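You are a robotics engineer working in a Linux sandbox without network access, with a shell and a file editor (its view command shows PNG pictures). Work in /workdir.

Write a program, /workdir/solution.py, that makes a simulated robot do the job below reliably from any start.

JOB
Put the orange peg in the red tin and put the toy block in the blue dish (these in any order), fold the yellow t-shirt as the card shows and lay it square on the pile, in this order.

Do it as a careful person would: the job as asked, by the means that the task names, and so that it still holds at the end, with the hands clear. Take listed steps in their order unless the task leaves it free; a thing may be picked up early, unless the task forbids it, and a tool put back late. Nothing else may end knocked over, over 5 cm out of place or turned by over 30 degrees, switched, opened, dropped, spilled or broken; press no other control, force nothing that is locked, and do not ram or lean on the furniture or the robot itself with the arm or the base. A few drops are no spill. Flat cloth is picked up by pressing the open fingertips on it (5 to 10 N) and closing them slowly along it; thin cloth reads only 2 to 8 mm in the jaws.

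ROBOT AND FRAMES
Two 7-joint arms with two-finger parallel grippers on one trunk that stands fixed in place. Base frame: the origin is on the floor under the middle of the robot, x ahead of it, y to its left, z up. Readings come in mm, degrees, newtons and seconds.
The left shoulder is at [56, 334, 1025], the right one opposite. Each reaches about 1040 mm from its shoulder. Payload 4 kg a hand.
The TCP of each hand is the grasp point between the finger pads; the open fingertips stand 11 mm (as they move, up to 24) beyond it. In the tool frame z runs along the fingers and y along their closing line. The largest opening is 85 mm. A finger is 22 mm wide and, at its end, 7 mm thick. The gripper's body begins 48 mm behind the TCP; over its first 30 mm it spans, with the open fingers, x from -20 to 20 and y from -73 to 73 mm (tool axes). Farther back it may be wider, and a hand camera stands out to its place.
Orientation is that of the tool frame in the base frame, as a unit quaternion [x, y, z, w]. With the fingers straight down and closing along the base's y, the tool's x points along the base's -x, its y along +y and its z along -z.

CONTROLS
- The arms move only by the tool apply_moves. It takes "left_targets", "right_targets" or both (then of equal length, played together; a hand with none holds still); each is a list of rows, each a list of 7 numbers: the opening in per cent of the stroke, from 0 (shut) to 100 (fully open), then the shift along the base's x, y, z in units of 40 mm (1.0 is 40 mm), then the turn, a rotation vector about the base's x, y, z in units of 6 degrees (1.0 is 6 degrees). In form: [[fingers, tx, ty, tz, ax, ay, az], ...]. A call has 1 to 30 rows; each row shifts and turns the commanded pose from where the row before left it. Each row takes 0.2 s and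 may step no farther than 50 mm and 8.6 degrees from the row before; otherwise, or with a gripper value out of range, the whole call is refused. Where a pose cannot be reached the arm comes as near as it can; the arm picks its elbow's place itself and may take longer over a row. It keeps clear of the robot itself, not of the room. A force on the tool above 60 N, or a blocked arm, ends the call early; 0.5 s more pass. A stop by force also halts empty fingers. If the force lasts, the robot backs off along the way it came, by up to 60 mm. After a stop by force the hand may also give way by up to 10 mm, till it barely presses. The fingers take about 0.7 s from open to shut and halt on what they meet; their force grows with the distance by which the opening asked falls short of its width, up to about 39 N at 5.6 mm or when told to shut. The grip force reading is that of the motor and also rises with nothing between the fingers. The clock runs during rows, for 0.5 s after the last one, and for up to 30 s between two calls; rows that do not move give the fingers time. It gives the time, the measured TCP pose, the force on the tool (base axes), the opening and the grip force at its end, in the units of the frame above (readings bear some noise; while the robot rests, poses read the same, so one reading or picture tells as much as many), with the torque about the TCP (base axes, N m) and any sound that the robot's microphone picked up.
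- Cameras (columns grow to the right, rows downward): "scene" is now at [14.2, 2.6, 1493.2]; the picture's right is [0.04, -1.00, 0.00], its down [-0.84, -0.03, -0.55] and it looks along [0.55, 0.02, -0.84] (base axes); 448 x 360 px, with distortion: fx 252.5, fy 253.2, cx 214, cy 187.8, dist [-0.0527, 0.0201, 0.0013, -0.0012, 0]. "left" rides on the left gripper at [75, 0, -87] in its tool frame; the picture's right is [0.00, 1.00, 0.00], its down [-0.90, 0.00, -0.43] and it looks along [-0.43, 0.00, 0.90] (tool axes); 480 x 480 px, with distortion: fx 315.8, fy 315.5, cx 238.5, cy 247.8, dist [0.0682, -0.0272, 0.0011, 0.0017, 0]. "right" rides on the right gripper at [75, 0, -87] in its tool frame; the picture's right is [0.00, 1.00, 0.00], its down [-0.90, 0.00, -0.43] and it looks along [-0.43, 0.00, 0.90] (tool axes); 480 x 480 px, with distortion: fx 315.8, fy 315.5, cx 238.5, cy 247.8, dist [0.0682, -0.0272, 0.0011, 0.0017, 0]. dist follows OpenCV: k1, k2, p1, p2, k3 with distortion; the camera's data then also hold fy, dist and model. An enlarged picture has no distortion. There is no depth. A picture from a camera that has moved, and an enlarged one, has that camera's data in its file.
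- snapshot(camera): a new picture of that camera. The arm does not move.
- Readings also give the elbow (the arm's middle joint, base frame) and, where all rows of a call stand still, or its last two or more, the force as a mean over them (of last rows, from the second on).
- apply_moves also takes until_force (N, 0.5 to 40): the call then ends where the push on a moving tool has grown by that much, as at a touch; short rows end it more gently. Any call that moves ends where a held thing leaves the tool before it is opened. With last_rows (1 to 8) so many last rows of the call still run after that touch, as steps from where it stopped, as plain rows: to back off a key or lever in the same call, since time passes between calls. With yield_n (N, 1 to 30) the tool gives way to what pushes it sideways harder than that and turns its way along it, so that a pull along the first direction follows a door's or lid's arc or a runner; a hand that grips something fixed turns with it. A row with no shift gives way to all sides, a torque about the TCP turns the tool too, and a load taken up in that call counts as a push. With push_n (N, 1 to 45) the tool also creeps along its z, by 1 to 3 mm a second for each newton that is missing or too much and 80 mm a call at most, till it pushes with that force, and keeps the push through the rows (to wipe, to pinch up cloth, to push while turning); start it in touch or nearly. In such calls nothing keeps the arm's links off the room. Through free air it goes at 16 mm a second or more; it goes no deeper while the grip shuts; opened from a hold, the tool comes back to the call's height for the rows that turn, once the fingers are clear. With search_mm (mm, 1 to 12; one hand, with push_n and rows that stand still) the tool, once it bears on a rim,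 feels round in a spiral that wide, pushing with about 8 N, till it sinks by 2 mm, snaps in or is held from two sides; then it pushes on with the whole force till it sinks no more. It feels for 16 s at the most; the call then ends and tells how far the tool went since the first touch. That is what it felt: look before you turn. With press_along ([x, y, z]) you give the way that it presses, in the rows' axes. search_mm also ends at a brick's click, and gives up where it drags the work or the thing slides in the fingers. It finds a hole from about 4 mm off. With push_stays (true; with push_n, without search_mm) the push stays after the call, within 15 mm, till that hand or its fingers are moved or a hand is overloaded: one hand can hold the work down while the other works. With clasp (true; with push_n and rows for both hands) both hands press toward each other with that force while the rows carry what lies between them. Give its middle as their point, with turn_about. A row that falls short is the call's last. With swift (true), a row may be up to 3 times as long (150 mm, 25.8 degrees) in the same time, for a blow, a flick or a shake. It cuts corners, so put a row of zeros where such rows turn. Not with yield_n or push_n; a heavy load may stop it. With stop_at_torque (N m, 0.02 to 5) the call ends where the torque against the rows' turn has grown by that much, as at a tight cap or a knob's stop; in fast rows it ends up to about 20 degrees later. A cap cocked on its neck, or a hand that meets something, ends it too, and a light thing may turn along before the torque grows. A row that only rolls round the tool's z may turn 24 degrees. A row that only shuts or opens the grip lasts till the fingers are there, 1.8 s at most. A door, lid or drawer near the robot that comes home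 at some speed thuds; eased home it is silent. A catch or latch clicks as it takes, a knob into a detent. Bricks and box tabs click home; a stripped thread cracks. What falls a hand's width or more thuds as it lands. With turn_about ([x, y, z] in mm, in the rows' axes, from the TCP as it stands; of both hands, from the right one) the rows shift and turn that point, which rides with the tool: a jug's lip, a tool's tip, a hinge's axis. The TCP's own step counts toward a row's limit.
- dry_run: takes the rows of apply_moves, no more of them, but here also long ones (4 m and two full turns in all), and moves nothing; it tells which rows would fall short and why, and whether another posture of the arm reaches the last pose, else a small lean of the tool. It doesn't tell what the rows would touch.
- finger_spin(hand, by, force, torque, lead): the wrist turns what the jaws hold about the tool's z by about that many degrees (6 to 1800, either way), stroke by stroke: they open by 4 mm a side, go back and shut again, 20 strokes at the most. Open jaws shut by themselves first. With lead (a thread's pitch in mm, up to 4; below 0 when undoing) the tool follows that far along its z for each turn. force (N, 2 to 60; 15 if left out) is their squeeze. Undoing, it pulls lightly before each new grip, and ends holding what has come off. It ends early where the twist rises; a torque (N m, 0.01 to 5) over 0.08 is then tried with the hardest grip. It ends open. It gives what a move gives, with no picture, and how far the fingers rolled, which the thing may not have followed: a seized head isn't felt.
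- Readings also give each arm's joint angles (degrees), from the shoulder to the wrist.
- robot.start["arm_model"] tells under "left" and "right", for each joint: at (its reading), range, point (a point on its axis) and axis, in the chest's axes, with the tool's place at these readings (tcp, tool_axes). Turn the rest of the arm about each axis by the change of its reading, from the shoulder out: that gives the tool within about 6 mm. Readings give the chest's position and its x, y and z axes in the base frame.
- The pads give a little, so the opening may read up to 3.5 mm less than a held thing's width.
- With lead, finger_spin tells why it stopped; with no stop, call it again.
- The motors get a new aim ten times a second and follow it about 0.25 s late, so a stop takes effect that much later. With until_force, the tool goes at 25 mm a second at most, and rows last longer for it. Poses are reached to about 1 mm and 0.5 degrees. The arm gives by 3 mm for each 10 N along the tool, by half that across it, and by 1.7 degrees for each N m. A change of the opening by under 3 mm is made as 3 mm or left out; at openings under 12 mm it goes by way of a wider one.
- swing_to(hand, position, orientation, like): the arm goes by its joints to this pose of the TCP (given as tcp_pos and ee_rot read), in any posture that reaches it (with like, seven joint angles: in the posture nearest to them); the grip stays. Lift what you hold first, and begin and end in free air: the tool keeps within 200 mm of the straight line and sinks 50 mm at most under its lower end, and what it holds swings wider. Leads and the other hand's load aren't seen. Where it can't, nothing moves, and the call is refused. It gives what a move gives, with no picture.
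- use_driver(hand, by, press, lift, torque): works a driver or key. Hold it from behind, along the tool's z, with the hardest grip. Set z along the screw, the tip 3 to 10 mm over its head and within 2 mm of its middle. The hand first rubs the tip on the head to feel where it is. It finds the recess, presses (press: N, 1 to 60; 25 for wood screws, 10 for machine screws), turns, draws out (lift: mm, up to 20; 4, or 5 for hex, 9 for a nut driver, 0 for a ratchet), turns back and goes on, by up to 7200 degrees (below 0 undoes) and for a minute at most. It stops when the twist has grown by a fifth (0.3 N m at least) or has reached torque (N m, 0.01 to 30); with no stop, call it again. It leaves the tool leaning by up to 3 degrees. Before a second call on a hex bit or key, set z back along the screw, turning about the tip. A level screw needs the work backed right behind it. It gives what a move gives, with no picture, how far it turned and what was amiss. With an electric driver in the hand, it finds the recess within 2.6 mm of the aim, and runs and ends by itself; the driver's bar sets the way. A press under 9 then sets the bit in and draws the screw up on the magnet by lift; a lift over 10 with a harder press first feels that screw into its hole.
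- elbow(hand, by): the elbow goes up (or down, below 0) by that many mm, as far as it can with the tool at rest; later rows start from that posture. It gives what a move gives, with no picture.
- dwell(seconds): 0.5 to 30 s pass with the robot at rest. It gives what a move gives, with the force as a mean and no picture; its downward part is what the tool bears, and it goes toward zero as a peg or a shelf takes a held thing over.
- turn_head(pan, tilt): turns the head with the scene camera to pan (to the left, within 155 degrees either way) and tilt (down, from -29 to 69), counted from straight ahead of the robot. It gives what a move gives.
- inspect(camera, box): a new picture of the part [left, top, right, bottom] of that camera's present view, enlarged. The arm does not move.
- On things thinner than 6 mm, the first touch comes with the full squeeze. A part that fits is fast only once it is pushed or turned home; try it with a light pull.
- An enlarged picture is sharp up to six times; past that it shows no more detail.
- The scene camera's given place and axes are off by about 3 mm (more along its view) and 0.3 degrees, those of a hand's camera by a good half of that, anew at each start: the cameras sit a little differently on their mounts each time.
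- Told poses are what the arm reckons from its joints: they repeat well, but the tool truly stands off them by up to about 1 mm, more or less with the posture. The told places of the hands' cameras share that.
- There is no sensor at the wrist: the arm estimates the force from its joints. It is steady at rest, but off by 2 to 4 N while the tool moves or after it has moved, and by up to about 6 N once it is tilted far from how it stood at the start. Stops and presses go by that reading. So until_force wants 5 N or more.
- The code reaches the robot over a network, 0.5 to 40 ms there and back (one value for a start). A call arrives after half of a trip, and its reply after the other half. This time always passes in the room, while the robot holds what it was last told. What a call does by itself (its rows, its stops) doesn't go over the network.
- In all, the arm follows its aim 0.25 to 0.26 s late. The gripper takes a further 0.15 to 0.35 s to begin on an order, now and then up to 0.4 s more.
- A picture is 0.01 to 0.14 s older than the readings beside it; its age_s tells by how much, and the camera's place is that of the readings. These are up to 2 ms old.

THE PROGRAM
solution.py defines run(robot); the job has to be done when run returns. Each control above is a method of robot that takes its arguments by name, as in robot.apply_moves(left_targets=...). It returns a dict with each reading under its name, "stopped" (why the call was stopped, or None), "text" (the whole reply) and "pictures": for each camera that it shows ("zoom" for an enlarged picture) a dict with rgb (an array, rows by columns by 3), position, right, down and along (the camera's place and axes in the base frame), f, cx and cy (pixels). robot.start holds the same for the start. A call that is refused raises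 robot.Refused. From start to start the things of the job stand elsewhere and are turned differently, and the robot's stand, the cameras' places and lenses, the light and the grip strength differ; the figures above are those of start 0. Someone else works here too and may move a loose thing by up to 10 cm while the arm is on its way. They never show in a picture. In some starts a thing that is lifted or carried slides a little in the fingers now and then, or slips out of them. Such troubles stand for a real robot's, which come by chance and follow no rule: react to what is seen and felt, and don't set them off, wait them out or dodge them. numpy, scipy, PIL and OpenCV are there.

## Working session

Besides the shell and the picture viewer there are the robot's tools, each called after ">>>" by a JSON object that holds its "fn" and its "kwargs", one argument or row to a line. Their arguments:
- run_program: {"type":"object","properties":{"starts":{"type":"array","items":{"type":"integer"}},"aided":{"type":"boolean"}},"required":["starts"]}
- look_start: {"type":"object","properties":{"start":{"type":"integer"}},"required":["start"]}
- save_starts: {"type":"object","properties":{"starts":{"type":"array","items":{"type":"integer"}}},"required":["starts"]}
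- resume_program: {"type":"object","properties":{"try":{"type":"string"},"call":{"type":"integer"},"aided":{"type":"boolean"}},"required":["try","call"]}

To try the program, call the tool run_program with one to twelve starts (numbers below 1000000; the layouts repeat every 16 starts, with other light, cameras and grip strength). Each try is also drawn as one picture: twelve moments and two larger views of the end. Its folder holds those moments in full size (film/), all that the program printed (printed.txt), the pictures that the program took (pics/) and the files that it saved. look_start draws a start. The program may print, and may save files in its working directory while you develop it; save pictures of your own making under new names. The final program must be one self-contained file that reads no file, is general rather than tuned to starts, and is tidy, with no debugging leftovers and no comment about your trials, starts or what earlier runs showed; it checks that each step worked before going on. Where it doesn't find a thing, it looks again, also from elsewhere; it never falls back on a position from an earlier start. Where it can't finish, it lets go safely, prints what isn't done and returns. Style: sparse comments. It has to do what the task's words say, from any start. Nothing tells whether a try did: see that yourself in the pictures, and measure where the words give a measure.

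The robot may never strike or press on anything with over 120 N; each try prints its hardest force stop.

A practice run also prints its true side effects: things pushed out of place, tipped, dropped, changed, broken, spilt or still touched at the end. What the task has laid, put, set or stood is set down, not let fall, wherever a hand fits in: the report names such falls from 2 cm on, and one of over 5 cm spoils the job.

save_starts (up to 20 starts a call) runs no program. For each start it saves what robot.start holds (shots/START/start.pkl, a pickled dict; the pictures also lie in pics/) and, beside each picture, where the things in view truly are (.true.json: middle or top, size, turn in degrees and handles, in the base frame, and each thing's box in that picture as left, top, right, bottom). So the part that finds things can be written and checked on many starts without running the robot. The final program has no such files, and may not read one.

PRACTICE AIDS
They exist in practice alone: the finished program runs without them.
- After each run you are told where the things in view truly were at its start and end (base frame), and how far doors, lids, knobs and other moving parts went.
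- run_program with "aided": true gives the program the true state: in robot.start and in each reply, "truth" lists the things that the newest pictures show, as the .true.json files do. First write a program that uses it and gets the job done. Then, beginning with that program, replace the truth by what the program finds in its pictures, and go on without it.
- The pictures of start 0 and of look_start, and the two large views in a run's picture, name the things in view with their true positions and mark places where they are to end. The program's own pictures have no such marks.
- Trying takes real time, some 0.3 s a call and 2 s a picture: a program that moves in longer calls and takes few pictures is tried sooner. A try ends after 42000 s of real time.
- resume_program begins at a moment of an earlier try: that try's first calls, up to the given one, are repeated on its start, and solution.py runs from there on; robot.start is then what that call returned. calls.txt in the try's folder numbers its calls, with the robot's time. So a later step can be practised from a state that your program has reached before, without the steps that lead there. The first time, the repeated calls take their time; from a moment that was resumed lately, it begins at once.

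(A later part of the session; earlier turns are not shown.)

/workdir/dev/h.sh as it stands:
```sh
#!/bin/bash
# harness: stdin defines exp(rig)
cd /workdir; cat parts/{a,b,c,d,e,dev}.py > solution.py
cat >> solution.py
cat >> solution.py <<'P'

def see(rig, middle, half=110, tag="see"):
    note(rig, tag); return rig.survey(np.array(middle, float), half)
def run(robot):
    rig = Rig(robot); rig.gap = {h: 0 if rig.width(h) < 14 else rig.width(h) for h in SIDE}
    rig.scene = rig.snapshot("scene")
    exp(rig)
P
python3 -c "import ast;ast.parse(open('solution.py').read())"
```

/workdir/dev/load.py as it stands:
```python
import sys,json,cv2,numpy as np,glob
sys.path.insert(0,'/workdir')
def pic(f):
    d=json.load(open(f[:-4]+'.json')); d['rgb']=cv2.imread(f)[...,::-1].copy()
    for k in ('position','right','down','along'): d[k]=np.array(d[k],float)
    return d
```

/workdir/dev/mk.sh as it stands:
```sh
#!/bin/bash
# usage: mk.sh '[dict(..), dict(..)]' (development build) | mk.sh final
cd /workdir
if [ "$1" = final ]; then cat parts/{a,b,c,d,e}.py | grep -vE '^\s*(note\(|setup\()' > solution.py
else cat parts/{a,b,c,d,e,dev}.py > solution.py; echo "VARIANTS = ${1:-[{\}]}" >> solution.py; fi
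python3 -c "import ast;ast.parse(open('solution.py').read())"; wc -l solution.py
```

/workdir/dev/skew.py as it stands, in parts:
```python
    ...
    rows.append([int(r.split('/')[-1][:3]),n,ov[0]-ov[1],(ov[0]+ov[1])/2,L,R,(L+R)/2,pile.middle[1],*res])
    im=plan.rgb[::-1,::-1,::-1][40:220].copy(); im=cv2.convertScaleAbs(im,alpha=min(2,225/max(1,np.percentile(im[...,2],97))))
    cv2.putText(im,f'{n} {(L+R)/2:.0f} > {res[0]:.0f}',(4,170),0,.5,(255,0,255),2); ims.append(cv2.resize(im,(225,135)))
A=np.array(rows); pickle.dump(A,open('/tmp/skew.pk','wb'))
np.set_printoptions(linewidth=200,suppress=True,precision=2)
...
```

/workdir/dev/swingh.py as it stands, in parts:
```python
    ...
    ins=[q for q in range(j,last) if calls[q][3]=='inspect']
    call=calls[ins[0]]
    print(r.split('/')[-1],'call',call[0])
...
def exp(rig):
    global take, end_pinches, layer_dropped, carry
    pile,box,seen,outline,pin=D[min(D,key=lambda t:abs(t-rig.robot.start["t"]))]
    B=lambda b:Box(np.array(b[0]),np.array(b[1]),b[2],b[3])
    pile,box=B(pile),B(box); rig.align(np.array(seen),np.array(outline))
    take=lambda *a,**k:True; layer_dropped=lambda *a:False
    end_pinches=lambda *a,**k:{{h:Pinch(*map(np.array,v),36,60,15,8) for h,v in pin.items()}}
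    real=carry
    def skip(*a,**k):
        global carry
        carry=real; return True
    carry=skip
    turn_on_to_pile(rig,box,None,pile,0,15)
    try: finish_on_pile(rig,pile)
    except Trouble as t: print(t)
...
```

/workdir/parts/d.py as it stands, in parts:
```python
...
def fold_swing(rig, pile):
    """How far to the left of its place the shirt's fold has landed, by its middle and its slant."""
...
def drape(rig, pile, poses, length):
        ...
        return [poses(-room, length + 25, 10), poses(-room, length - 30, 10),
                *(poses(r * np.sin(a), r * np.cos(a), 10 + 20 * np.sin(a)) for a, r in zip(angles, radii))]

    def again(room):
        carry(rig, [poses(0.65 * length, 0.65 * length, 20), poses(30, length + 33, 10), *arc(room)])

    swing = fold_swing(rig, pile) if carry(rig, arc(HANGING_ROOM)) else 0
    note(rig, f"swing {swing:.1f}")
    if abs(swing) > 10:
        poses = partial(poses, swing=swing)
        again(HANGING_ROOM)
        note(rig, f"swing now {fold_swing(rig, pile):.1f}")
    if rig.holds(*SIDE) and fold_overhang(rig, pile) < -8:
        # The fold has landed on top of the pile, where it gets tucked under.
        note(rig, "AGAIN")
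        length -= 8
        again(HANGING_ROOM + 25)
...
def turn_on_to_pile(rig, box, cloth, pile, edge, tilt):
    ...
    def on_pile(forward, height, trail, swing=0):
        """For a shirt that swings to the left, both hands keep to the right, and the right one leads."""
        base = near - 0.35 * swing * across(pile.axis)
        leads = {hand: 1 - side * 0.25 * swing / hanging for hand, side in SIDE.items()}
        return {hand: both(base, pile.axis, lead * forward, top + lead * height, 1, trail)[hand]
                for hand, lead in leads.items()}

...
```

>>> {"fn": "resume_program", "kwargs": {
  "try": "117_start194",
  "call": 192
}}

```text
start 194: the program ran to its end; ended at 369 s after 34 calls; force stops 0; side effects: none; picture: runs/135_start194/film.png
truly, at the start (base frame, mm): orange peg middle [471.0, 389.0, 748.0], turned 29.0 degrees; red tin top [655.0, 385.0, 744.0], turned -90.0 degrees; toy block middle [770.0, -219.0, 756.0], turned -109.0 degrees; blue dish top [695.0, -370.0, 744.0], turned -90.0 degrees; yellow t-shirt middle [641.0, 57.0, 742.0], its own corners (two of the hem, then the upper outer ends) [[442.0, 216.0, 742.0], [430.0, -85.0, 742.0], [732.0, -177.0, 743.0], [751.0, 283.0, 743.0]], the middle of its top edge [821.0, 50.0, 742.0], 100% lying open; red tin middle [655.0, 385.0, 760.0], turned -90.0 degrees; folded green t-shirt middle [531.0, -330.0, 791.0], turned -90.0 degrees; folded cream t-shirt middle [532.0, -325.0, 770.0], turned -89.0 degrees; folded blue t-shirt middle [527.0, -331.0, 750.0], turned -91.0 degrees; blue dish middle [695.0, -370.0, 750.0], turned -90.0 degrees
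truly, at the end (base frame, mm): orange peg middle [656.0, 385.0, 752.0], turned 9.0 degrees; red tin top [655.0, 385.0, 744.0], turned -90.0 degrees; toy block middle [693.0, -369.0, 760.0], turned -93.0 degrees; blue dish top [695.0, -370.0, 744.0], turned -90.0 degrees; yellow t-shirt middle [522.0, -331.0, 812.0], its own corners (two of the hem, then the upper outer ends) [[618.0, -306.0, 815.0], [607.0, -372.0, 809.0], [533.0, -296.0, 808.0], [532.0, -381.0, 814.0]], the middle of its top edge [617.0, -332.0, 806.0], 28% lying open; folded green t-shirt middle [533.0, -330.0, 791.0], turned -90.0 degrees; folded cream t-shirt middle [532.0, -325.0, 770.0], turned -89.0 degrees; folded blue t-shirt middle [527.0, -331.0, 750.0], turned -91.0 degrees; blue dish middle [695.0, -370.0, 750.0], turned -90.0 degrees; red tin middle [655.0, 385.0, 760.0], turned -90.0 degrees
```

```bash
cd /workdir && for r in runs/13[0-5]_*; do echo $r $(cut -d= -f1 $r/log.txt | sed 's/ t$//' | tr '\n' ';' | cut -c1-250); done; python3 dev/onpile.py 130:201 131:206 132:166 133:210 134:190 135:194; ls runs/134_start190/pics | grep png | tr '\n' ' '
```

```text
runs/130_start201 swing 6.7;laid 38.5;laid -2.5;q left [ 11. 34. 71. 94. -33. 76. 64.];look [-0. -9. 8. 21.];stroke;look [-3. -8. 8. 20.];look [-4. -8. 8. 16.];look [-3. -8. 7. 17.];look [-4. -8. 8. 16.];
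runs/131_start206 swing 11.6;swing now 9.0;laid 44.5;laid -8.5;look [-2. 2. 6. 10.];stroke;look [-4. 2. 3. 12.];look [-4. 2. 3. 8.];
runs/132_start166 swing 11.2;swing now 10.2;laid 43.5;laid 1.5;laid 1.5;laid 1.5;laid 1.5;laid 1.5;look [-3. -4. 7. 7.];stroke;look [-5. -4. 2. 8.];
runs/133_start210 swing 8.5;laid 38.5;laid -2.5;look [ 1. -4. 5. 12.];stroke;look [-2. -4. 5. 10.];look [-2. -2. 5. 8.];
runs/134_start190 swing -6.2;laid 34.5;laid -0.5;q right [ 12. 32. 71. 94. -31. 77. 63.];look [ 2. 6. -10. -6.];stroke;look [-0. 6. -9. -0.];
runs/135_start194 swing 8.1;laid 36.5;laid -2.5;look [-1. -0. 7. 5.];stroke;look [-6. 2. 3. 4.];
201 258 [ 2  6 -8 22] 202 x 191 turn -5 fill 0.85
201 268 [-2  6 -7 21] 200 x 190 turn -5 fill 0.87
201 276 [-4  6 -7 18] 199 x 187 turn -4 fill 0.88
201 283 [-2  4 -7 18] 199 x 187 turn -5 fill 0.88
201 291 [-2  6 -7 17] 200 x 186 turn -5 fill 0.88
206 275 [ 2  2  2 10] 191 x 185 turn -6 fill 0.91
206 284 [ 0 -2  4 12] 188 x 190 turn -5 fill 0.91
206 292 [ 0 -2  4  8] 189 x 189 turn -5 fill 0.90
166 264 [ 2  0 -2  4] 197 x 180 turn -4 fill 0.90
166 274 [ 0 -4 -2  5] 192 x 182 turn -2 fill 0.93
210 253 [ 2  2 -2  9] 196 x 177 turn -7 fill 0.91
210 264 [ 0  2 -1  8] 194 x 178 turn -5 fill 0.92
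210 271 [0 2 0 7] 194 x 178 turn -5 fill 0.92
190 262 [  2 -12   6  -4] 184 x 180 turn 4 fill 0.92
190 272 [  0 -10   6   1] 185 x 181 turn 3 fill 0.93
194 253 [0 4 1 3] 195 x 178 turn -8 fill 0.90
194 263 [-4  0  3  3] 192 x 183 turn -4 fill 0.90
233_zoom.png 234_scene.png 237_zoom.png 238_zoom.png 239_zoom.png 241_zoom.png 245_zoom.png 248_zoom.png 250_zoom.png 252_zoom.png 254_zoom.png 262_right.png 272_right.png 
```

View /tmp/a.png

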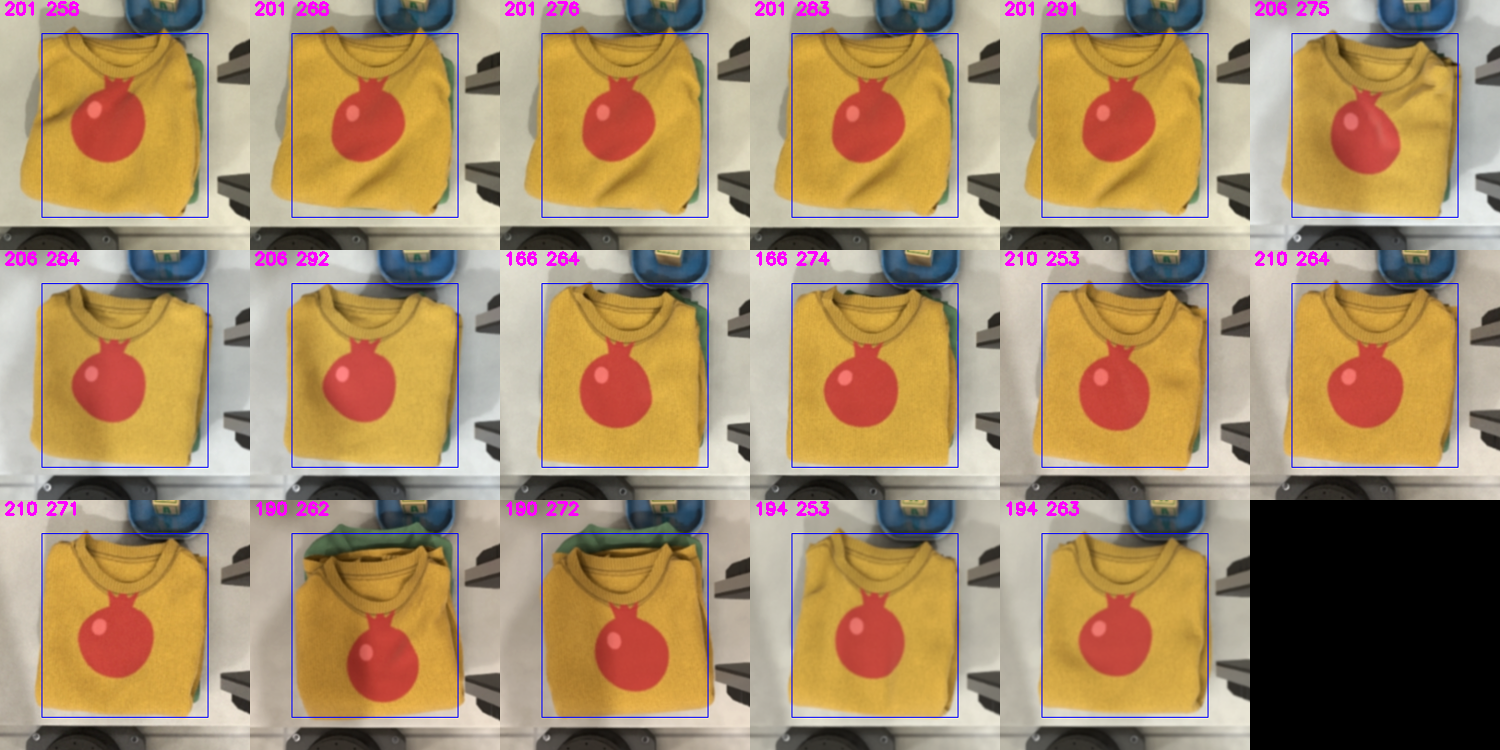

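```bash
cd /workdir && sed -i 's/call=calls\[ins\[0\]\]/call=calls[ins[0]-2]/; s/^    carry=skip$//' dev/swingh.py && python3 - <<'E'
s=open('/workdir/dev/skew.py').read()
s=s.replace("    res=[]\n","""    class R_:
        def survey(self,*a): return p
    sw=fold_swing(R_(),pile); print(n,round(sw,1),end=' ')
    res=[]
""").replace("    im=plan.rgb[::-1","    print('->',round(res[0]),round(res[3]),end=' | ')\n    im=plan.rgb[::-1")
s=s[:s.index("A=np.array(rows)")]
open('/workdir/dev/skew2.py','w').write(s)
E
dev/mk.sh final; python3 dev/skew2.py 100,104,117,129
```

```text
1327 solution.py
164 4.9 -> 8 6 | 165 -6.6 -> -7 -1 | 166 14.4 -> 17 20 | 167 -2.9 -> -5 7 | 168 0.6 -> -3 2 | 169 1.3 -> 4 -2 | 170 -2.7 -> -3 4 | 171 2.8 -> 5 4 | 172 8.0 -> 3 -2 | 173 -3.2 -> -1 -2 | 174 -1.8 -> -4 0 | 175 6.7 -> 6 5 | 176 5.0 -> 9 13 | 178 -9.7 -> -10 10 | 179 1.0 -> 6 2 | 183 -0.1 -> 4 -2 | 186 1.6 -> 7 7 | 187 -6.2 -> 0 -6 | 188 5.4 -> 6 3 | 189 -6.2 -> -8 10 | 190 -11.0 -> -10 10 | 191 -2.3 -> -1 5 | 209 -10.5 -> -8 9 | 181 3.5 -> 2 -2 | 182 5.5 -> 9 6 | 184 -0.5 -> 4 2 | 185 6.3 -> 11 10 | 192 -8.1 -> -5 4 | 194 7.2 -> 2 2 | 195 -11.2 -> -7 1 | 196 -2.4 -> -8 8 | 197 -3.7 -> 4 4 | 198 1.4 -> 7 9 | 199 -1.9 -> -3 2 | 200 -1.4 -> 0 4 | 201 8.8 -> 17 22 | 202 -4.6 -> -4 2 | 203 -8.2 -> -9 6 | 204 -3.2 -> -6 2 | 205 2.3 -> 4 3 | 206 16.4 -> 19 20 | 207 -8.0 -> -6 10 | 208 1.0 -> 1 -3 | 210 10.2 -> 12 12 | 211 1.2 -> 4 2 | 212 -1.9 -> 0 1 | 213 -4.7 -> 1 4 | 
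```

```bash
cd /workdir && sed -i 's/if abs(swing) > 10:/if abs(swing) > 8:/' parts/d.py && python3 dev/swingh.py 129:201 129:206 100:166 129:210 104:190 104:178 104:209
```

```text
129_start201 call 190
129_start206 call 207
100_start166 call 188
129_start210 call 190
104_start190 call 194
104_start178 call 188
104_start209 call 188
[296.1, 298.1, 299.6, 299.8, 303.8, 312.6, 328.4]
```

>>> {"fn": "resume_program", "kwargs": {
  "try": "129_start201",
  "call": 190
}}

```text
start 201: the program ran to its end; ended at 433 s after 69 calls; force stops 0; side effects: none; picture: runs/136_start201/film.png
truly, at the start (base frame, mm): orange peg middle [451.0, 206.0, 748.0], turned -103.0 degrees; red tin top [655.0, 285.0, 744.0], turned -90.0 degrees; toy block middle [728.0, -354.0, 756.0], turned 131.0 degrees; blue dish top [695.0, -470.0, 744.0], turned -90.0 degrees; yellow t-shirt middle [626.0, -39.0, 742.0], its own corners (two of the hem, then the upper outer ends) [[418.0, 107.0, 742.0], [424.0, -194.0, 742.0], [732.0, -267.0, 743.0], [722.0, 193.0, 743.0]], the middle of its top edge [806.0, -35.0, 742.0], 100% lying open; folded green t-shirt middle [530.0, -430.0, 791.0], turned -90.0 degrees; folded cream t-shirt middle [532.0, -425.0, 770.0], turned -89.0 degrees; red tin middle [655.0, 285.0, 760.0], turned -90.0 degrees; folded blue t-shirt middle [527.0, -431.0, 750.0], turned -91.0 degrees; blue dish middle [695.0, -470.0, 750.0], turned -90.0 degrees
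truly, at the end (base frame, mm): orange peg middle [661.0, 284.0, 752.0], turned 171.0 degrees; red tin top [655.0, 285.0, 744.0], turned -90.0 degrees; toy block middle [696.0, -471.0, 760.0], turned 79.0 degrees; blue dish top [695.0, -470.0, 744.0], turned -90.0 degrees; yellow t-shirt middle [525.0, -422.0, 814.0], its own corners (two of the hem, then the upper outer ends) [[613.0, -397.0, 811.0], [576.0, -464.0, 812.0], [521.0, -390.0, 810.0], [547.0, -469.0, 823.0]], the middle of its top edge [623.0, -429.0, 803.0], 27% lying open; folded green t-shirt middle [531.0, -430.0, 791.0], turned -90.0 degrees; folded cream t-shirt middle [532.0, -425.0, 770.0], turned -89.0 degrees; folded blue t-shirt middle [527.0, -431.0, 750.0], turned -91.0 degrees; blue dish middle [695.0, -470.0, 750.0], turned -90.0 degrees; red tin middle [655.0, 285.0, 760.0], turned -90.0 degrees
the t-shirt lies on the pile, but it sticks out by 22 mm
```

>>> {"fn": "resume_program", "kwargs": {
  "try": "129_start206",
  "call": 207
}}

```text
start 206: the program ran to its end; ended at 388 s after 37 calls; force stops 0; side effects: none; picture: runs/137_start206/film.png
truly, at the start (base frame, mm): orange peg middle [550.0, 394.0, 748.0], turned -68.0 degrees; red tin top [655.0, 435.0, 744.0], turned -90.0 degrees; toy block middle [727.0, -188.0, 756.0], turned 77.0 degrees; blue dish top [695.0, -320.0, 744.0], turned -90.0 degrees; yellow t-shirt middle [622.0, 119.0, 742.0], its own corners (two of the hem, then the upper outer ends) [[415.0, 267.0, 742.0], [419.0, -34.0, 742.0], [726.0, -110.0, 743.0], [720.0, 350.0, 743.0]], the middle of its top edge [802.0, 121.0, 742.0], 100% lying open; folded green t-shirt middle [530.0, -280.0, 791.0], turned -90.0 degrees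; folded cream t-shirt middle [532.0, -275.0, 770.0], turned -89.0 degrees; folded blue t-shirt middle [527.0, -281.0, 750.0], turned -91.0 degrees; blue dish middle [695.0, -320.0, 750.0], turned -90.0 degrees; red tin middle [655.0, 435.0, 760.0], turned -90.0 degrees
truly, at the end (base frame, mm): orange peg middle [657.0, 434.0, 752.0], turned 5.0 degrees; red tin top [655.0, 435.0, 744.0], turned -90.0 degrees; toy block middle [694.0, -320.0, 760.0], turned 92.0 degrees; blue dish top [695.0, -320.0, 744.0], turned -90.0 degrees; yellow t-shirt middle [520.0, -280.0, 812.0], its own corners (two of the hem, then the upper outer ends) [[611.0, -257.0, 811.0], [597.0, -324.0, 810.0], [545.0, -251.0, 814.0], [545.0, -315.0, 816.0]], the middle of its top edge [609.0, -281.0, 807.0], 27% lying open; folded green t-shirt middle [531.0, -280.0, 791.0], turned -90.0 degrees; folded cream t-shirt middle [532.0, -275.0, 770.0], turned -89.0 degrees; folded blue t-shirt middle [527.0, -281.0, 750.0], turned -91.0 degrees; blue dish middle [695.0, -320.0, 750.0], turned -90.0 degrees; red tin middle [655.0, 435.0, 760.0], turned -90.0 degrees
```

>>> {"fn": "resume_program", "kwargs": {
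  "try": "100_start166",
  "call": 188
}}

```text
start 166: the program ran to its end; ended at 362 s after 37 calls; force stops 0; side effects: none; picture: runs/138_start166/film.png
truly, at the start (base frame, mm): orange peg middle [560.0, 444.0, 748.0], turned 9.0 degrees; red tin top [655.0, 335.0, 744.0], turned -90.0 degrees; toy block middle [776.0, -267.0, 756.0], turned 148.0 degrees; blue dish top [695.0, -420.0, 744.0], turned -90.0 degrees; yellow t-shirt middle [625.0, -10.0, 742.0], its own corners (two of the hem, then the upper outer ends) [[420.0, 141.0, 742.0], [420.0, -161.0, 743.0], [726.0, -240.0, 743.0], [726.0, 220.0, 743.0]], the middle of its top edge [805.0, -10.0, 742.0], 100% lying open; folded green t-shirt middle [530.0, -380.0, 791.0], turned -90.0 degrees; folded cream t-shirt middle [532.0, -375.0, 770.0], turned -89.0 degrees; folded blue t-shirt middle [527.0, -381.0, 750.0], turned -91.0 degrees; red tin middle [655.0, 335.0, 760.0], turned -90.0 degrees; blue dish middle [695.0, -420.0, 750.0], turned -90.0 degrees
truly, at the end (base frame, mm): orange peg middle [657.0, 332.0, 752.0], turned 4.0 degrees; red tin top [655.0, 335.0, 744.0], turned -90.0 degrees; toy block middle [718.0, -403.0, 760.0], turned 169.0 degrees; blue dish top [695.0, -420.0, 744.0], turned -90.0 degrees; yellow t-shirt middle [523.0, -374.0, 812.0], its own corners (two of the hem, then the upper outer ends) [[615.0, -348.0, 808.0], [594.0, -441.0, 812.0], [529.0, -332.0, 811.0], [529.0, -420.0, 812.0]], the middle of its top edge [622.0, -373.0, 805.0], 27% lying open; folded green t-shirt middle [531.0, -380.0, 791.0], turned -90.0 degrees; folded cream t-shirt middle [532.0, -375.0, 770.0], turned -89.0 degrees; folded blue t-shirt middle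 [527.0, -381.0, 750.0], turned -91.0 degrees; blue dish middle [695.0, -420.0, 750.0], turned -90.0 degrees; red tin middle [655.0, 335.0, 760.0], turned -90.0 degrees
```

>>> {"fn": "resume_program", "kwargs": {
  "try": "129_start210",
  "call": 190
}}

```text
start 210: the program ran to its end; ended at 363 s after 37 calls; force stops 0; side effects: none; picture: runs/139_start210/film.png
truly, at the start (base frame, mm): orange peg middle [471.0, 389.0, 748.0], turned 29.0 degrees; red tin top [655.0, 385.0, 744.0], turned -90.0 degrees; toy block middle [770.0, -219.0, 756.0], turned -109.0 degrees; blue dish top [695.0, -370.0, 744.0], turned -90.0 degrees; yellow t-shirt middle [641.0, 57.0, 742.0], its own corners (two of the hem, then the upper outer ends) [[442.0, 216.0, 742.0], [430.0, -85.0, 742.0], [732.0, -177.0, 743.0], [751.0, 283.0, 743.0]], the middle of its top edge [821.0, 50.0, 742.0], 100% lying open; folded green t-shirt middle [531.0, -330.0, 791.0], turned -90.0 degrees; folded cream t-shirt middle [532.0, -325.0, 770.0], turned -89.0 degrees; folded blue t-shirt middle [527.0, -331.0, 750.0], turned -91.0 degrees; blue dish middle [695.0, -370.0, 750.0], turned -90.0 degrees; red tin middle [655.0, 385.0, 760.0], turned -90.0 degrees
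truly, at the end (base frame, mm): orange peg middle [657.0, 386.0, 752.0], turned 3.0 degrees; red tin top [655.0, 385.0, 744.0], turned -90.0 degrees; toy block middle [694.0, -370.0, 760.0], turned -93.0 degrees; blue dish top [695.0, -370.0, 744.0], turned -90.0 degrees; yellow t-shirt middle [520.0, -334.0, 812.0], its own corners (two of the hem, then the upper outer ends) [[612.0, -314.0, 811.0], [611.0, -368.0, 811.0], [525.0, -291.0, 810.0], [524.0, -380.0, 814.0]], the middle of its top edge [617.0, -335.0, 809.0], 27% lying open; folded green t-shirt middle [531.0, -330.0, 791.0], turned -90.0 degrees; folded cream t-shirt middle [532.0, -325.0, 770.0], turned -89.0 degrees; folded blue t-shirt middle [527.0, -331.0, 750.0], turned -91.0 degrees; blue dish middle [695.0, -370.0, 750.0], turned -90.0 degrees; red tin middle [655.0, 385.0, 760.0], turned -90.0 degrees
```

>>> {"fn": "resume_program", "kwargs": {
  "try": "104_start190",
  "call": 194
}}

```text
start 190: the program ran to its end; ended at 378 s after 39 calls; force stops 0; side effects: none; picture: runs/140_start190/film.png
truly, at the start (base frame, mm): orange peg middle [550.0, 394.0, 748.0], turned -68.0 degrees; red tin top [655.0, 435.0, 744.0], turned -90.0 degrees; toy block middle [727.0, -188.0, 756.0], turned 77.0 degrees; blue dish top [695.0, -320.0, 744.0], turned -90.0 degrees; yellow t-shirt middle [622.0, 119.0, 742.0], its own corners (two of the hem, then the upper outer ends) [[415.0, 267.0, 742.0], [419.0, -34.0, 742.0], [726.0, -110.0, 743.0], [720.0, 350.0, 743.0]], the middle of its top edge [802.0, 121.0, 742.0], 100% lying open; folded green t-shirt middle [531.0, -280.0, 791.0], turned -90.0 degrees; folded cream t-shirt middle [532.0, -275.0, 770.0],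 turned -89.0 degrees; folded blue t-shirt middle [527.0, -281.0, 750.0], turned -91.0 degrees; blue dish middle [695.0, -320.0, 750.0], turned -90.0 degrees; red tin middle [655.0, 435.0, 760.0], turned -90.0 degrees
truly, at the end (base frame, mm): orange peg middle [658.0, 436.0, 752.0], turned 5.0 degrees; red tin top [655.0, 435.0, 744.0], turned -90.0 degrees; toy block middle [696.0, -318.0, 760.0], turned 91.0 degrees; blue dish top [695.0, -320.0, 744.0], turned -90.0 degrees; yellow t-shirt middle [516.0, -280.0, 813.0], its own corners (two of the hem, then the upper outer ends) [[606.0, -254.0, 811.0], [606.0, -294.0, 812.0], [522.0, -231.0, 814.0], [519.0, -313.0, 814.0]], the middle of its top edge [608.0, -276.0, 817.0], 27% lying open; folded green t-shirt middle [531.0, -280.0, 791.0], turned -90.0 degrees; folded cream t-shirt middle [532.0, -275.0, 770.0], turned -89.0 degrees; folded blue t-shirt middle [527.0, -281.0, 750.0], turned -91.0 degrees; blue dish middle [695.0, -320.0, 750.0], turned -90.0 degrees; red tin middle [655.0, 435.0, 760.0], turned -90.0 degrees
```

>>> {"fn": "resume_program", "kwargs": {
  "try": "104_start178",
  "call": 188
}}

```text
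start 178: the program ran to its end; ended at 363 s after 39 calls; force stops 0; side effects: none; picture: runs/141_start178/film.png
truly, at the start (base frame, mm): orange peg middle [471.0, 388.0, 748.0], turned 29.0 degrees; red tin top [655.0, 385.0, 744.0], turned -90.0 degrees; toy block middle [770.0, -219.0, 756.0], turned -109.0 degrees; blue dish top [695.0, -370.0, 744.0], turned -90.0 degrees; yellow t-shirt middle [641.0, 57.0, 742.0], its own corners (two of the hem, then the upper outer ends) [[442.0, 215.0, 742.0], [430.0, -85.0, 742.0], [732.0, -177.0, 743.0], [751.0, 283.0, 743.0]], the middle of its top edge [821.0, 49.0, 742.0], 100% lying open; folded green t-shirt middle [530.0, -330.0, 791.0], turned -90.0 degrees; folded cream t-shirt middle [532.0, -325.0, 770.0], turned -89.0 degrees; folded blue t-shirt middle [527.0, -331.0, 750.0], turned -91.0 degrees; red tin middle [655.0, 385.0, 760.0], turned -90.0 degrees; blue dish middle [695.0, -370.0, 750.0], turned -90.0 degrees
truly, at the end (base frame, mm): orange peg middle [658.0, 383.0, 752.0], turned 7.0 degrees; red tin top [655.0, 385.0, 744.0], turned -90.0 degrees; toy block middle [694.0, -369.0, 760.0], turned -93.0 degrees; blue dish top [695.0, -370.0, 744.0], turned -90.0 degrees; yellow t-shirt middle [520.0, -330.0, 813.0], its own corners (two of the hem, then the upper outer ends) [[608.0, -286.0, 810.0], [605.0, -351.0, 810.0], [530.0, -297.0, 809.0], [533.0, -371.0, 815.0]], the middle of its top edge [608.0, -328.0, 809.0], 27% lying open; folded green t-shirt middle [531.0, -330.0, 791.0], turned -90.0 degrees; folded cream t-shirt middle [532.0, -325.0, 770.0], turned -89.0 degrees; folded blue t-shirt middle [527.0, -331.0, 750.0], turned -91.0 degrees; blue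 dish middle [695.0, -370.0, 750.0], turned -90.0 degrees; red tin middle [655.0, 385.0, 760.0], turned -90.0 degrees
```

```bash
cd /workdir; cp dev/final_129.py solution.py; for r in runs/13[6-9]_* runs/14[01]_*; do echo $r $(cut -d= -f1 $r/log.txt | grep -v '^q ' | sed 's/ t$//' | tr '\n' ';' | cut -c1-250); done; python3 dev/onpile.py 136:201 137:206 138:166 139:210 140:190 141:178 100:166; ls runs/138_start166 runs/138_start166/pics | grep -v json | tr '\n' ' '; cut -c1-170 runs/138_start166/log.txt
```

```text
runs/136_start201 swing 7.3;laid 14.5;laid 1.5;laid -6.5;look [ 1. -9. 18. 23.];stroke;look [-1. -8. 12. 22.];stroke;look [-4. -8. 11. 21.];look [-4. -8. 10. 21.];look [-4. -8. 10. 21.];look [-4. -8. 10. 22.];
runs/137_start206 swing 16.2;swing now 9.8;laid 18.5;laid -4.5;look [3. 2. 0. 6.];stroke;look [-2. 4. 1. 6.];
runs/138_start166 swing 16.1;swing now 8.8;laid 27.5;laid -3.5;look [-8. -4. 12. 7.];stroke;look [-9. -2. 6. 6.];
runs/139_start210 swing 10.2;swing now 3.1;laid 17.5;laid -2.5;look [ 0. -0. 1. 0.];stroke;look [-2. 0. 3. 2.];
runs/140_start190 swing -11.6;swing now -4.8;laid 11.5;laid -1.5;look [ 14. -0. -15. -0.];stroke;look [ 2. 2. -9. 0.];
runs/141_start178 swing -8.4;swing now -5.2;laid 5.5;laid 1.5;laid -3.5;look [-1. 6. -2. -1.];stroke;look [-5. 3. -2. 7.];
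201 258 [ 2 16 -8 24] 202 x 187 turn -10 fill 0.89
201 268 [ 0 10 -7 23] 198 x 189 turn -7 fill 0.89
201 278 [-2  8 -7 23] 197 x 191 turn -4 fill 0.87
201 285 [-2  8 -7 23] 196 x 191 turn -4 fill 0.87
201 293 [-2  8 -7 23] 197 x 191 turn -4 fill 0.87
201 301 [-4  8 -7 23] 197 x 192 turn -4 fill 0.87
206 274 [ 6 -4  4  6] 192 x 183 turn -5 fill 0.91
206 284 [ 2 -4  6  6] 191 x 186 turn -5 fill 0.91
166 254 [-4  6 -2  4] 196 x 178 turn -5 fill 0.91
166 264 [-6  0  0  4] 193 x 183 turn -1 fill 0.91
210 255 [ 2 -2  2 -2] 195 x 176 turn -4 fill 0.92
210 265 [ 0  0  3 -1] 196 x 177 turn -4 fill 0.92
190 263 [ 14 -16  -1   2] 196 x 180 turn 1 fill 0.92
190 273 [  2 -10   1   3] 189 x 182 turn 1 fill 0.92
178 255 [ 2 -8  6 -1] 192 x 181 turn 2 fill 0.92
178 265 [-2 -8  3  7] 187 x 188 turn 3 fill 0.93
166 248 [ 0  6 -9 18] 192 x 181 turn -8 fill 0.92
166 258 [-4  2 -7 17] 189 x 186 turn -6 fill 0.91
166 266 [-4  4 -7 11] 194 x 186 turn -6 fill 0.89
166 273 [-4  4 -7 11] 195 x 185 turn -5 fill 0.89
166 281 [-4  4 -6 11] 194 x 185 turn -7 fill 0.89
runs/138_start166: calls.txt film film.png log.txt pics printed.txt solution.py  runs/138_start166/pics: 225_scene.png 229_zoom.png 232_zoom.png 233_zoom.png 234_zoom.png 236_zoom.png 240_zoom.png 242_zoom.png 244_zoom.png 246_zoom.png 248_zoom.png 254_right.png 264_right.png swing 16.1 t=312.7 rt=1021  | l [553, -330, 824] F[-3, -2, -1] w7.7 | r [552, -413, 823] F[0, 2, 3] w6.4
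swing now 8.8 t=319.4 rt=1130  | l [550, -336, 824] F[0, -2, 0] w7.7 | r [556, -419, 822] F[0, 0, 4] w6.4
laid 27.5 t=319.4 rt=1135  | l [550, -336, 824] F[0, -2, 0] w7.7 | r [556, -419, 822] F[0, 0, 4] w6.4
laid -3.5 t=321.3 rt=1166  | l [577, -336, 825] F[-1, -2, -1] w7.7 | r [585, -418, 825] F[-2, 0, 2] w6.4
look [-8. -4. 12.  7.] t=341.9 rt=1298  | r [525, -472, 987] F[-1, 0, 1] w40.0
stroke t=351.2 rt=1330  | l [541, -338, 818] F[-1, -1, 1] w30.8 | r [541, -426, 821] F[-1, 0, 2] w29.9
look [-9. -2.  6.  6.] t=362.4 rt=1373  | r [524, -471, 987] F[-2, 0, 2] w29.9
```

View /tmp/a.png

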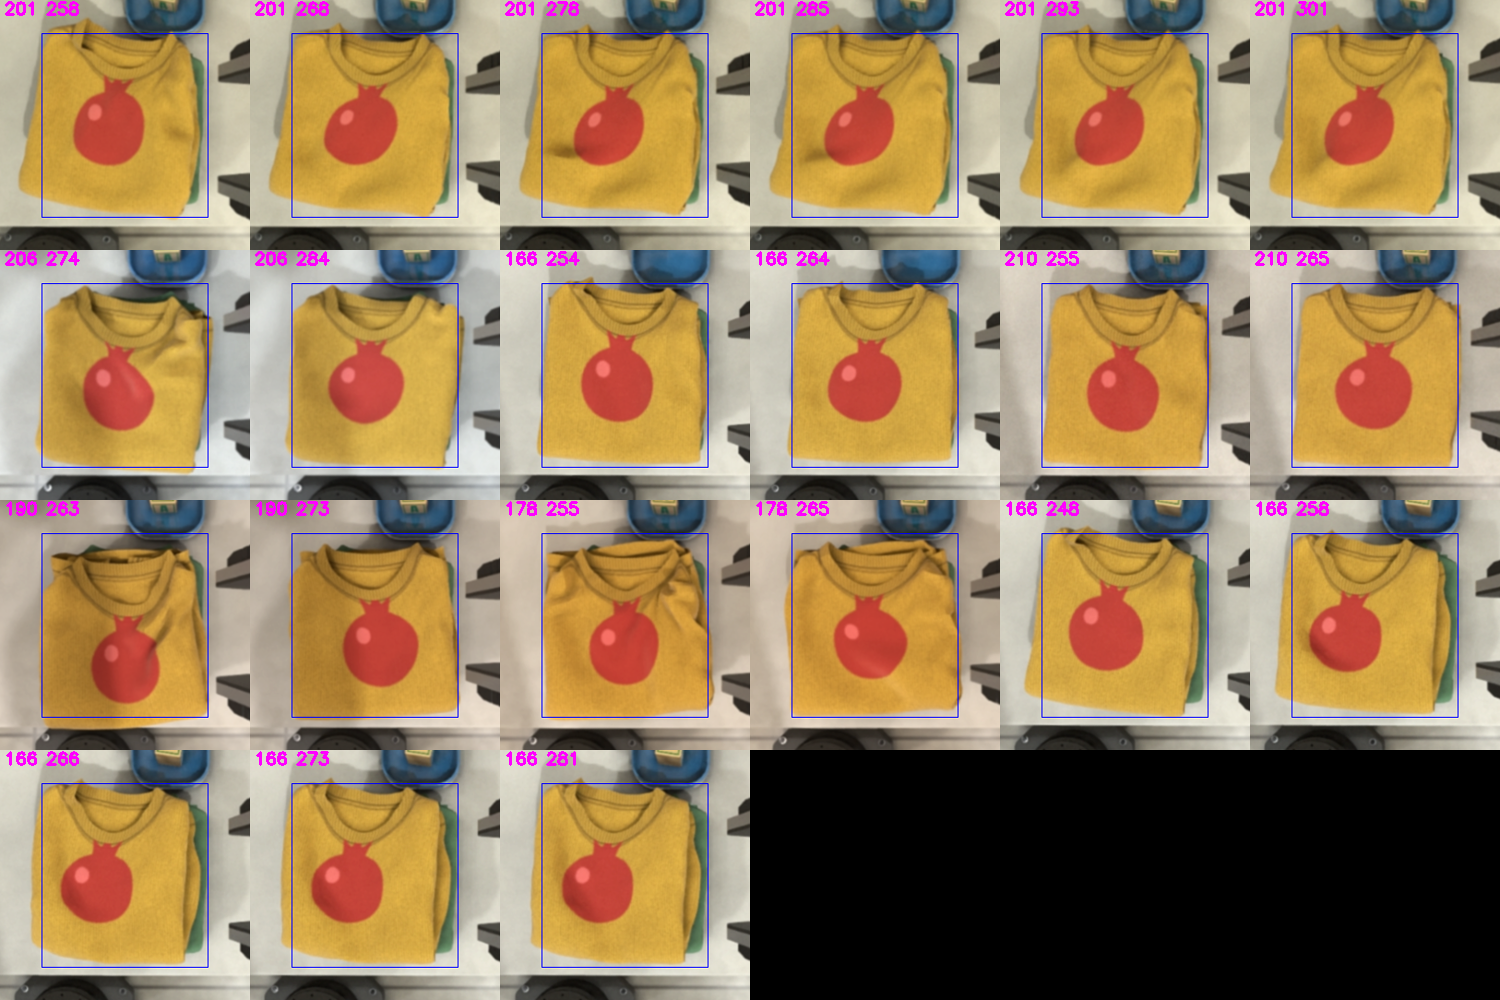

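```bash
cd /workdir && ls runs/138_start166/film; python3 - <<'E'
import cv2,glob,numpy as np
fs=sorted(glob.glob('/workdir/runs/138_start166/film/*'))
ims=[cv2.imread(f) for f in fs]; print([i.shape for i in ims][:2])
ims=[cv2.resize(i,(400,300),interpolation=cv2.INTER_AREA) for i in ims[:12]]
cv2.imwrite('/tmp/a.png',np.vstack([np.hstack(ims[i:i+4]) for i in range(0,12,4)]))
E
```

```text
00_0s.png
01_27s.png
02_46s.png
03_70s.png
04_94s.png
05_115s.png
06_145s.png
07_171s.png
08_214s.png
09_268s.png
10_300s.png
11_362s.png
[(400, 640, 3), (400, 640, 3)]
```

View /tmp/a.png

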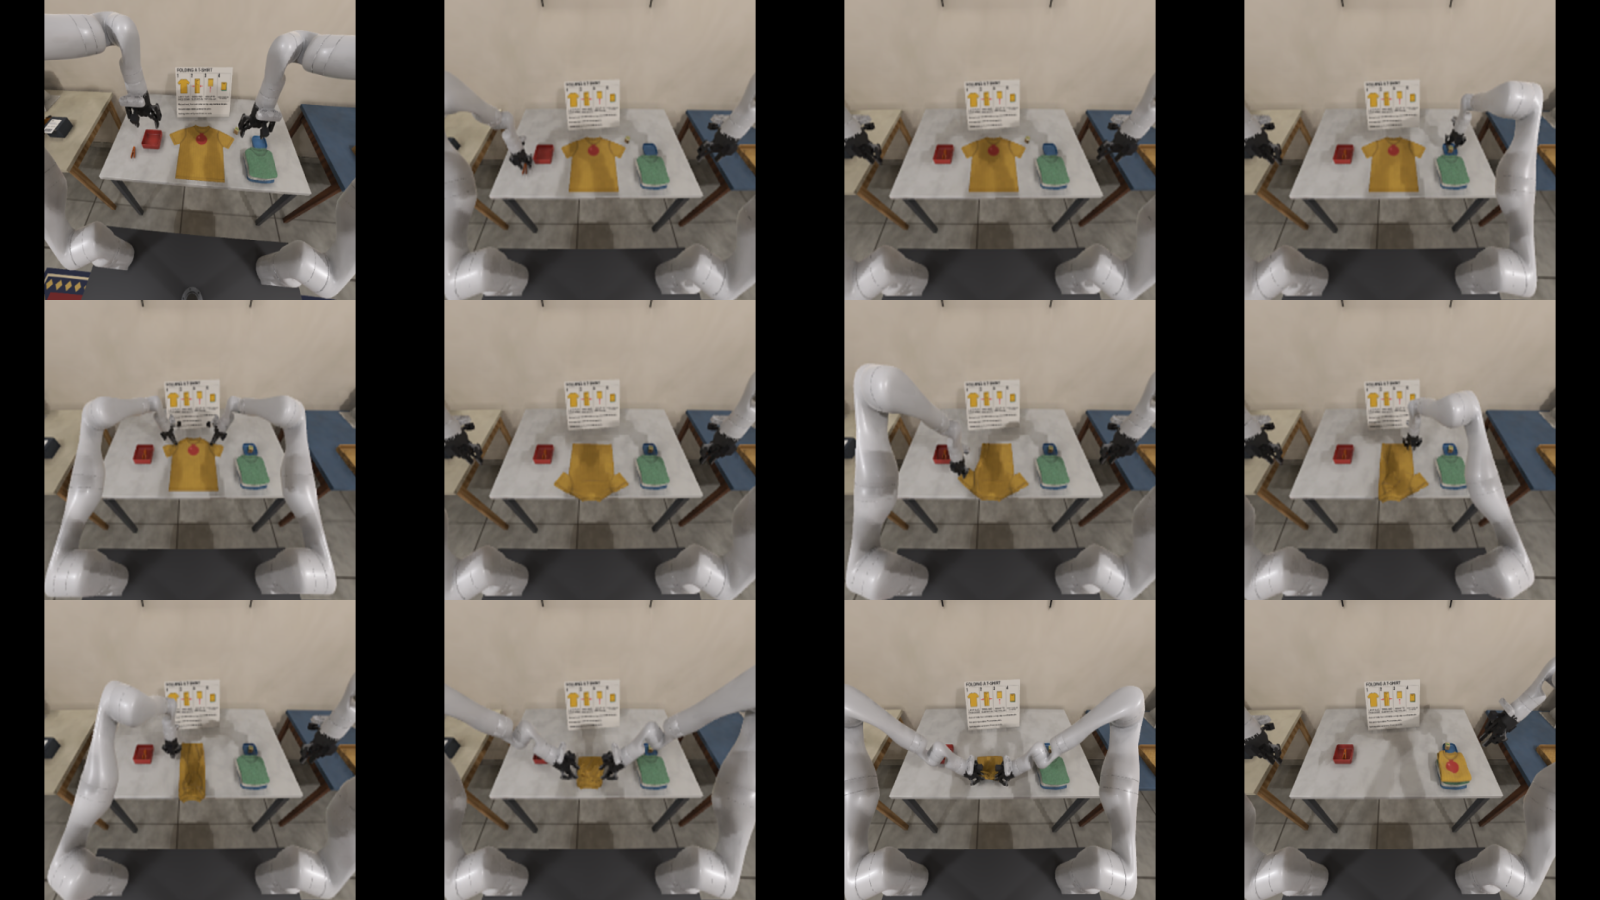

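```bash
cd /workdir && dev/mk.sh final >/dev/null; sed -n 484,510p solution.py; sed -n 600,680p solution.py; grep -n "def park" -A22 solution.py; cp dev/final_129.py solution.py
```

```text
def search(rig, finder, name, sides=(1, -1, 0)):
    """finder(picture, middle, half), tried over the table with the scene camera and then with the hands."""
    rig.park()
    for side in sides:
        middle = np.array([620, 340 * side, TABLE])
        found = finder(rig.survey(middle, 260), middle, 280)
        if found:
            return found
    for side in sides:
        hand = "left" if side >= 0 else "right"
        for x in (520, 690):
            middle = np.array([x, 340 * side, TABLE])
            found = finder(look_down(rig, hand, middle, 70, 360, X), middle, 280)
            if found:
                return found
        rig.park(hand)
    raise Trouble(f"the {name} was not found")


def search_for(rig, kind, side):
    return search(rig, lambda *view: find(kind, *view), kind.name, (side, -side, 0))


def search_pile(rig):
    return search(rig, lambda *view: find_pile(*view, TABLE + 60), "pile", (-1, 1, 0))

def pick(rig, hand, kind, box, vessel, target, pile):
    """True once the thing is in the fingers and lifted."""
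    facing, lean = choose_grasp(hand, kind, box, target.middle, (pile, target))
    floor = TABLE + VESSEL_FLOOR * (target.distance(box.middle) == 0)
    if pile.distance(box.middle) == 0:
        floor = pile.middle[2]
    rot, low = attitude(facing, lean), grip_height(kind, lean, floor)
    grasp = level(box.middle, low) + facing * np.tan(np.radians(lean)) * kind.height / 4
    clear = max(kind.height, vessel.height * (target.distance(box.middle) < 55), 60 * (pile.distance(box.middle) < 55))
    rig.jaws({hand: opening(box)})
    rig.travel({hand: (grasp + Z * 75, rot)}, TABLE + 90)
    again = find(kind, rig.snapshot(hand), box.middle, 150, floor)
    if not again or np.linalg.norm(level(again.middle - box.middle)) > 10:
        return False
    rig.go({hand: [(grasp + Z * (clear + 2), rot)]})
    if not rig.move({hand: [(grasp, rot)]}, 5, until_force=8) and rig.tip(hand)[2] > low + kind.height / 4:
        rig.shift({hand: Z * 90})
        return False
    rig.jaws({hand: 0})
    rig.shift({hand: Z * 20}, 10)
    return rig.width(hand) > 5


def set_down(rig, hand, kind, vessel, box, pile):
    """Carry the held thing to the vessel and lower it to the floor there; True once it is let go."""
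    lean = np.degrees(np.arccos(min(1, -rig.rot(hand).apply(Z)[2])))
    low = grip_height(kind, lean, TABLE + VESSEL_FLOOR)
    for _ in range(5):
        rot = attitude(shoulder_line(hand, box.middle), lean)
        above = level(box.middle, low + vessel.height + 28)
        blocked = pile.distance(np.linspace(rig.tip(hand), above)).min() < 45
        rig.travel({hand: (above, rot)}, low + 90 if blocked else above[2])
        error = rim_error(vessel, rig.snapshot(hand), box, rot.apply(X))
        if error < 18:
            if rig.move({hand: [(level(box.middle, low + 12), rot)]}, 5, until_force=8):
                rig.move({hand: [(level(box.middle, low - 6), rot)]}, 1.5, until_force=6)
            if rig.tip(hand)[2] < low + 14 and rig.width(hand) > 5:
                rig.jaws({hand: rig.width(hand) + 14}, 3)
                rig.shift({hand: Z * 20}, 10)
                rig.shift({hand: Z * 80})
                return True
        if rig.width(hand) < 5:
            return False
        box = close_look(rig, hand, vessel, box) or search_for(rig, vessel, SIDE[hand])
    raise Trouble(f"the {kind.name} did not reach the floor of the {vessel.name}")


def lies_in(rig, hand, kind, vessel, box):
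    box = close_look(rig, hand, vessel, box)
    found = box and find(kind, rig.snapshot(hand), box.middle, 120, TABLE + VESSEL_FLOOR)
    return bool(found) and replace(box, length=box.length - 25, width=box.width - 25).distance(found.middle) == 0


def stow(rig, kind, vessel, side):
    """Put a thing into its vessel."""
    room_made = False
    for _ in range(6):
        pile, target, box = search_pile(rig), search_for(rig, vessel, side), search_for(rig, kind, side)
        hand = "left" if (target.middle + box.middle)[1] > 0 else "right"
        try:
            target = close_look(rig, hand, vessel, target)
            box = target and close_look(rig, hand, kind, box)
            if not box:
                continue
            if not room_made and cramped(hand, kind, box, target, pile):
                room_made = True
                make_room(rig, hand, vessel, target, box)
                continue
            if pick(rig, hand, kind, box, vessel, target, pile):
                placed = set_down(rig, hand, kind, vessel, target, pile)
            else:
                placed = target.distance(box.middle) == 0
            if placed and lies_in(rig, hand, kind, vessel, target):
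                return
        except Trouble:
            if rig.holds(hand):
                raise
    raise Trouble(f"the {kind.name} is not in the {vessel.name}")

# Handling cloth

168:    def park(self, *hands):
169-        goals = {hand: rest_pose(hand) for hand in hands or SIDE}
170-        goals = {hand: pose for hand, pose in goals.items() if np.linalg.norm(self.tip(hand) - pose[0]) > 15}
171-        try:
172-            if goals:
173-                self.travel(goals)
174-        except Trouble:
175-            if self.now["stopped"]:
176-                raise
177-        for hand, (tip, _) in goals.items():
178-            if (np.abs(np.subtract(self.now[hand + "_joint angles"], POSTURE)).max() > 65
179-                    or np.linalg.norm(self.tip(hand) - tip) > 15):
180-                self.unwind(hand)
181-
182-    def unwind(self, hand):
183-        """To the resting place in the usual posture, whatever the wrist's present turn."""
184-        tip, rot = rest_pose(hand)
185-        self.shift({hand: Z * max(0, tip[2] - self.tip(hand)[2])})
186-        try:
187-            self.now = self.robot.swing_to(hand=hand, position=(tip - rot.apply(FINGERTIP)).tolist(),
188-                                           orientation=rot.as_quat().tolist(), like=POSTURE)
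189-        except self.robot.Refused:
190-            self.travel({hand: (tip, rot)})
```

```bash
cd /workdir && sed -i 's/if abs(swing) > 8:/if abs(swing) > 7:/; s/near - 0.35 \* swing/near - 0.45 * swing/' parts/d.py && dev/mk.sh final && python3 dev/tidy.py; cp solution.py dev/final_142.py; rm -rf dev/parts_142; cp -r parts dev/parts_142; diff dev/final_129.py solution.py
```

```text
1327 solution.py
long []
undefined set() unused {'__init__', 'HEM_CORNER', 'ARMPIT', 'NECK'}
[]
3a4
> from functools import partial
1094a1096,1108
> def fold_swing(rig, pile):
>     """How far to the left of its place the shirt's fold has landed, by its middle and its slant."""
>     near, left = pile.middle - pile.axis * pile.length / 2, across(pile.axis)
>     plan = Plan(rig.survey(near, 120), near, 150, near[2] + 14)
>     cloth = plan.shirt()
>     own = (plan.points(cloth) - near) @ np.stack([pile.axis, left], 1)
>     band = own[np.abs(own[:, 0] - 6) < 12, 1]
>     ends = [edge_offset(plan, cloth, near + side * 50 * left, -pile.axis, 70, 12) for side in SIDE.values()]
>     if None in ends or not len(band):
>         return 0
>     return np.clip((band.min() + band.max()) / 3 + (ends[1] - ends[0]) / 4, -25, 25)
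> 
> 
1103c1117,1124
<     if carry(rig, arc(HANGING_ROOM)) and fold_overhang(rig, pile) < -8:
---
>     def again(room):
>         carry(rig, [poses(0.65 * length, 0.65 * length, 20), poses(30, length + 33, 10), *arc(room)])
> 
>     swing = fold_swing(rig, pile) if carry(rig, arc(HANGING_ROOM)) else 0
>     if abs(swing) > 7:
>         poses = partial(poses, swing=swing)
>         again(HANGING_ROOM)
>     if rig.holds(*SIDE) and fold_overhang(rig, pile) < -8:
1106c1127
<         carry(rig, [poses(0.65 * length, 0.65 * length, 20), poses(30, length + 33, 10), *arc(HANGING_ROOM + 25)])
---
>         again(HANGING_ROOM + 25)
1158,1159c1179,1184
<     def on_pile(forward, height, trail):
<         return both(near, pile.axis, forward, top + height, 1, trail)
---
>     def on_pile(forward, height, trail, swing=0):
>         """For a shirt that swings to the left, both hands keep to the right, and the right one leads."""
>         base = near - 0.45 * swing * across(pile.axis)
>         leads = {hand: 1 - side * 0.25 * swing / hanging for hand, side in SIDE.items()}
>         return {hand: both(base, pile.axis, lead * forward, top + lead * height, 1, trail)[hand]
>                 for hand, lead in leads.items()}
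```

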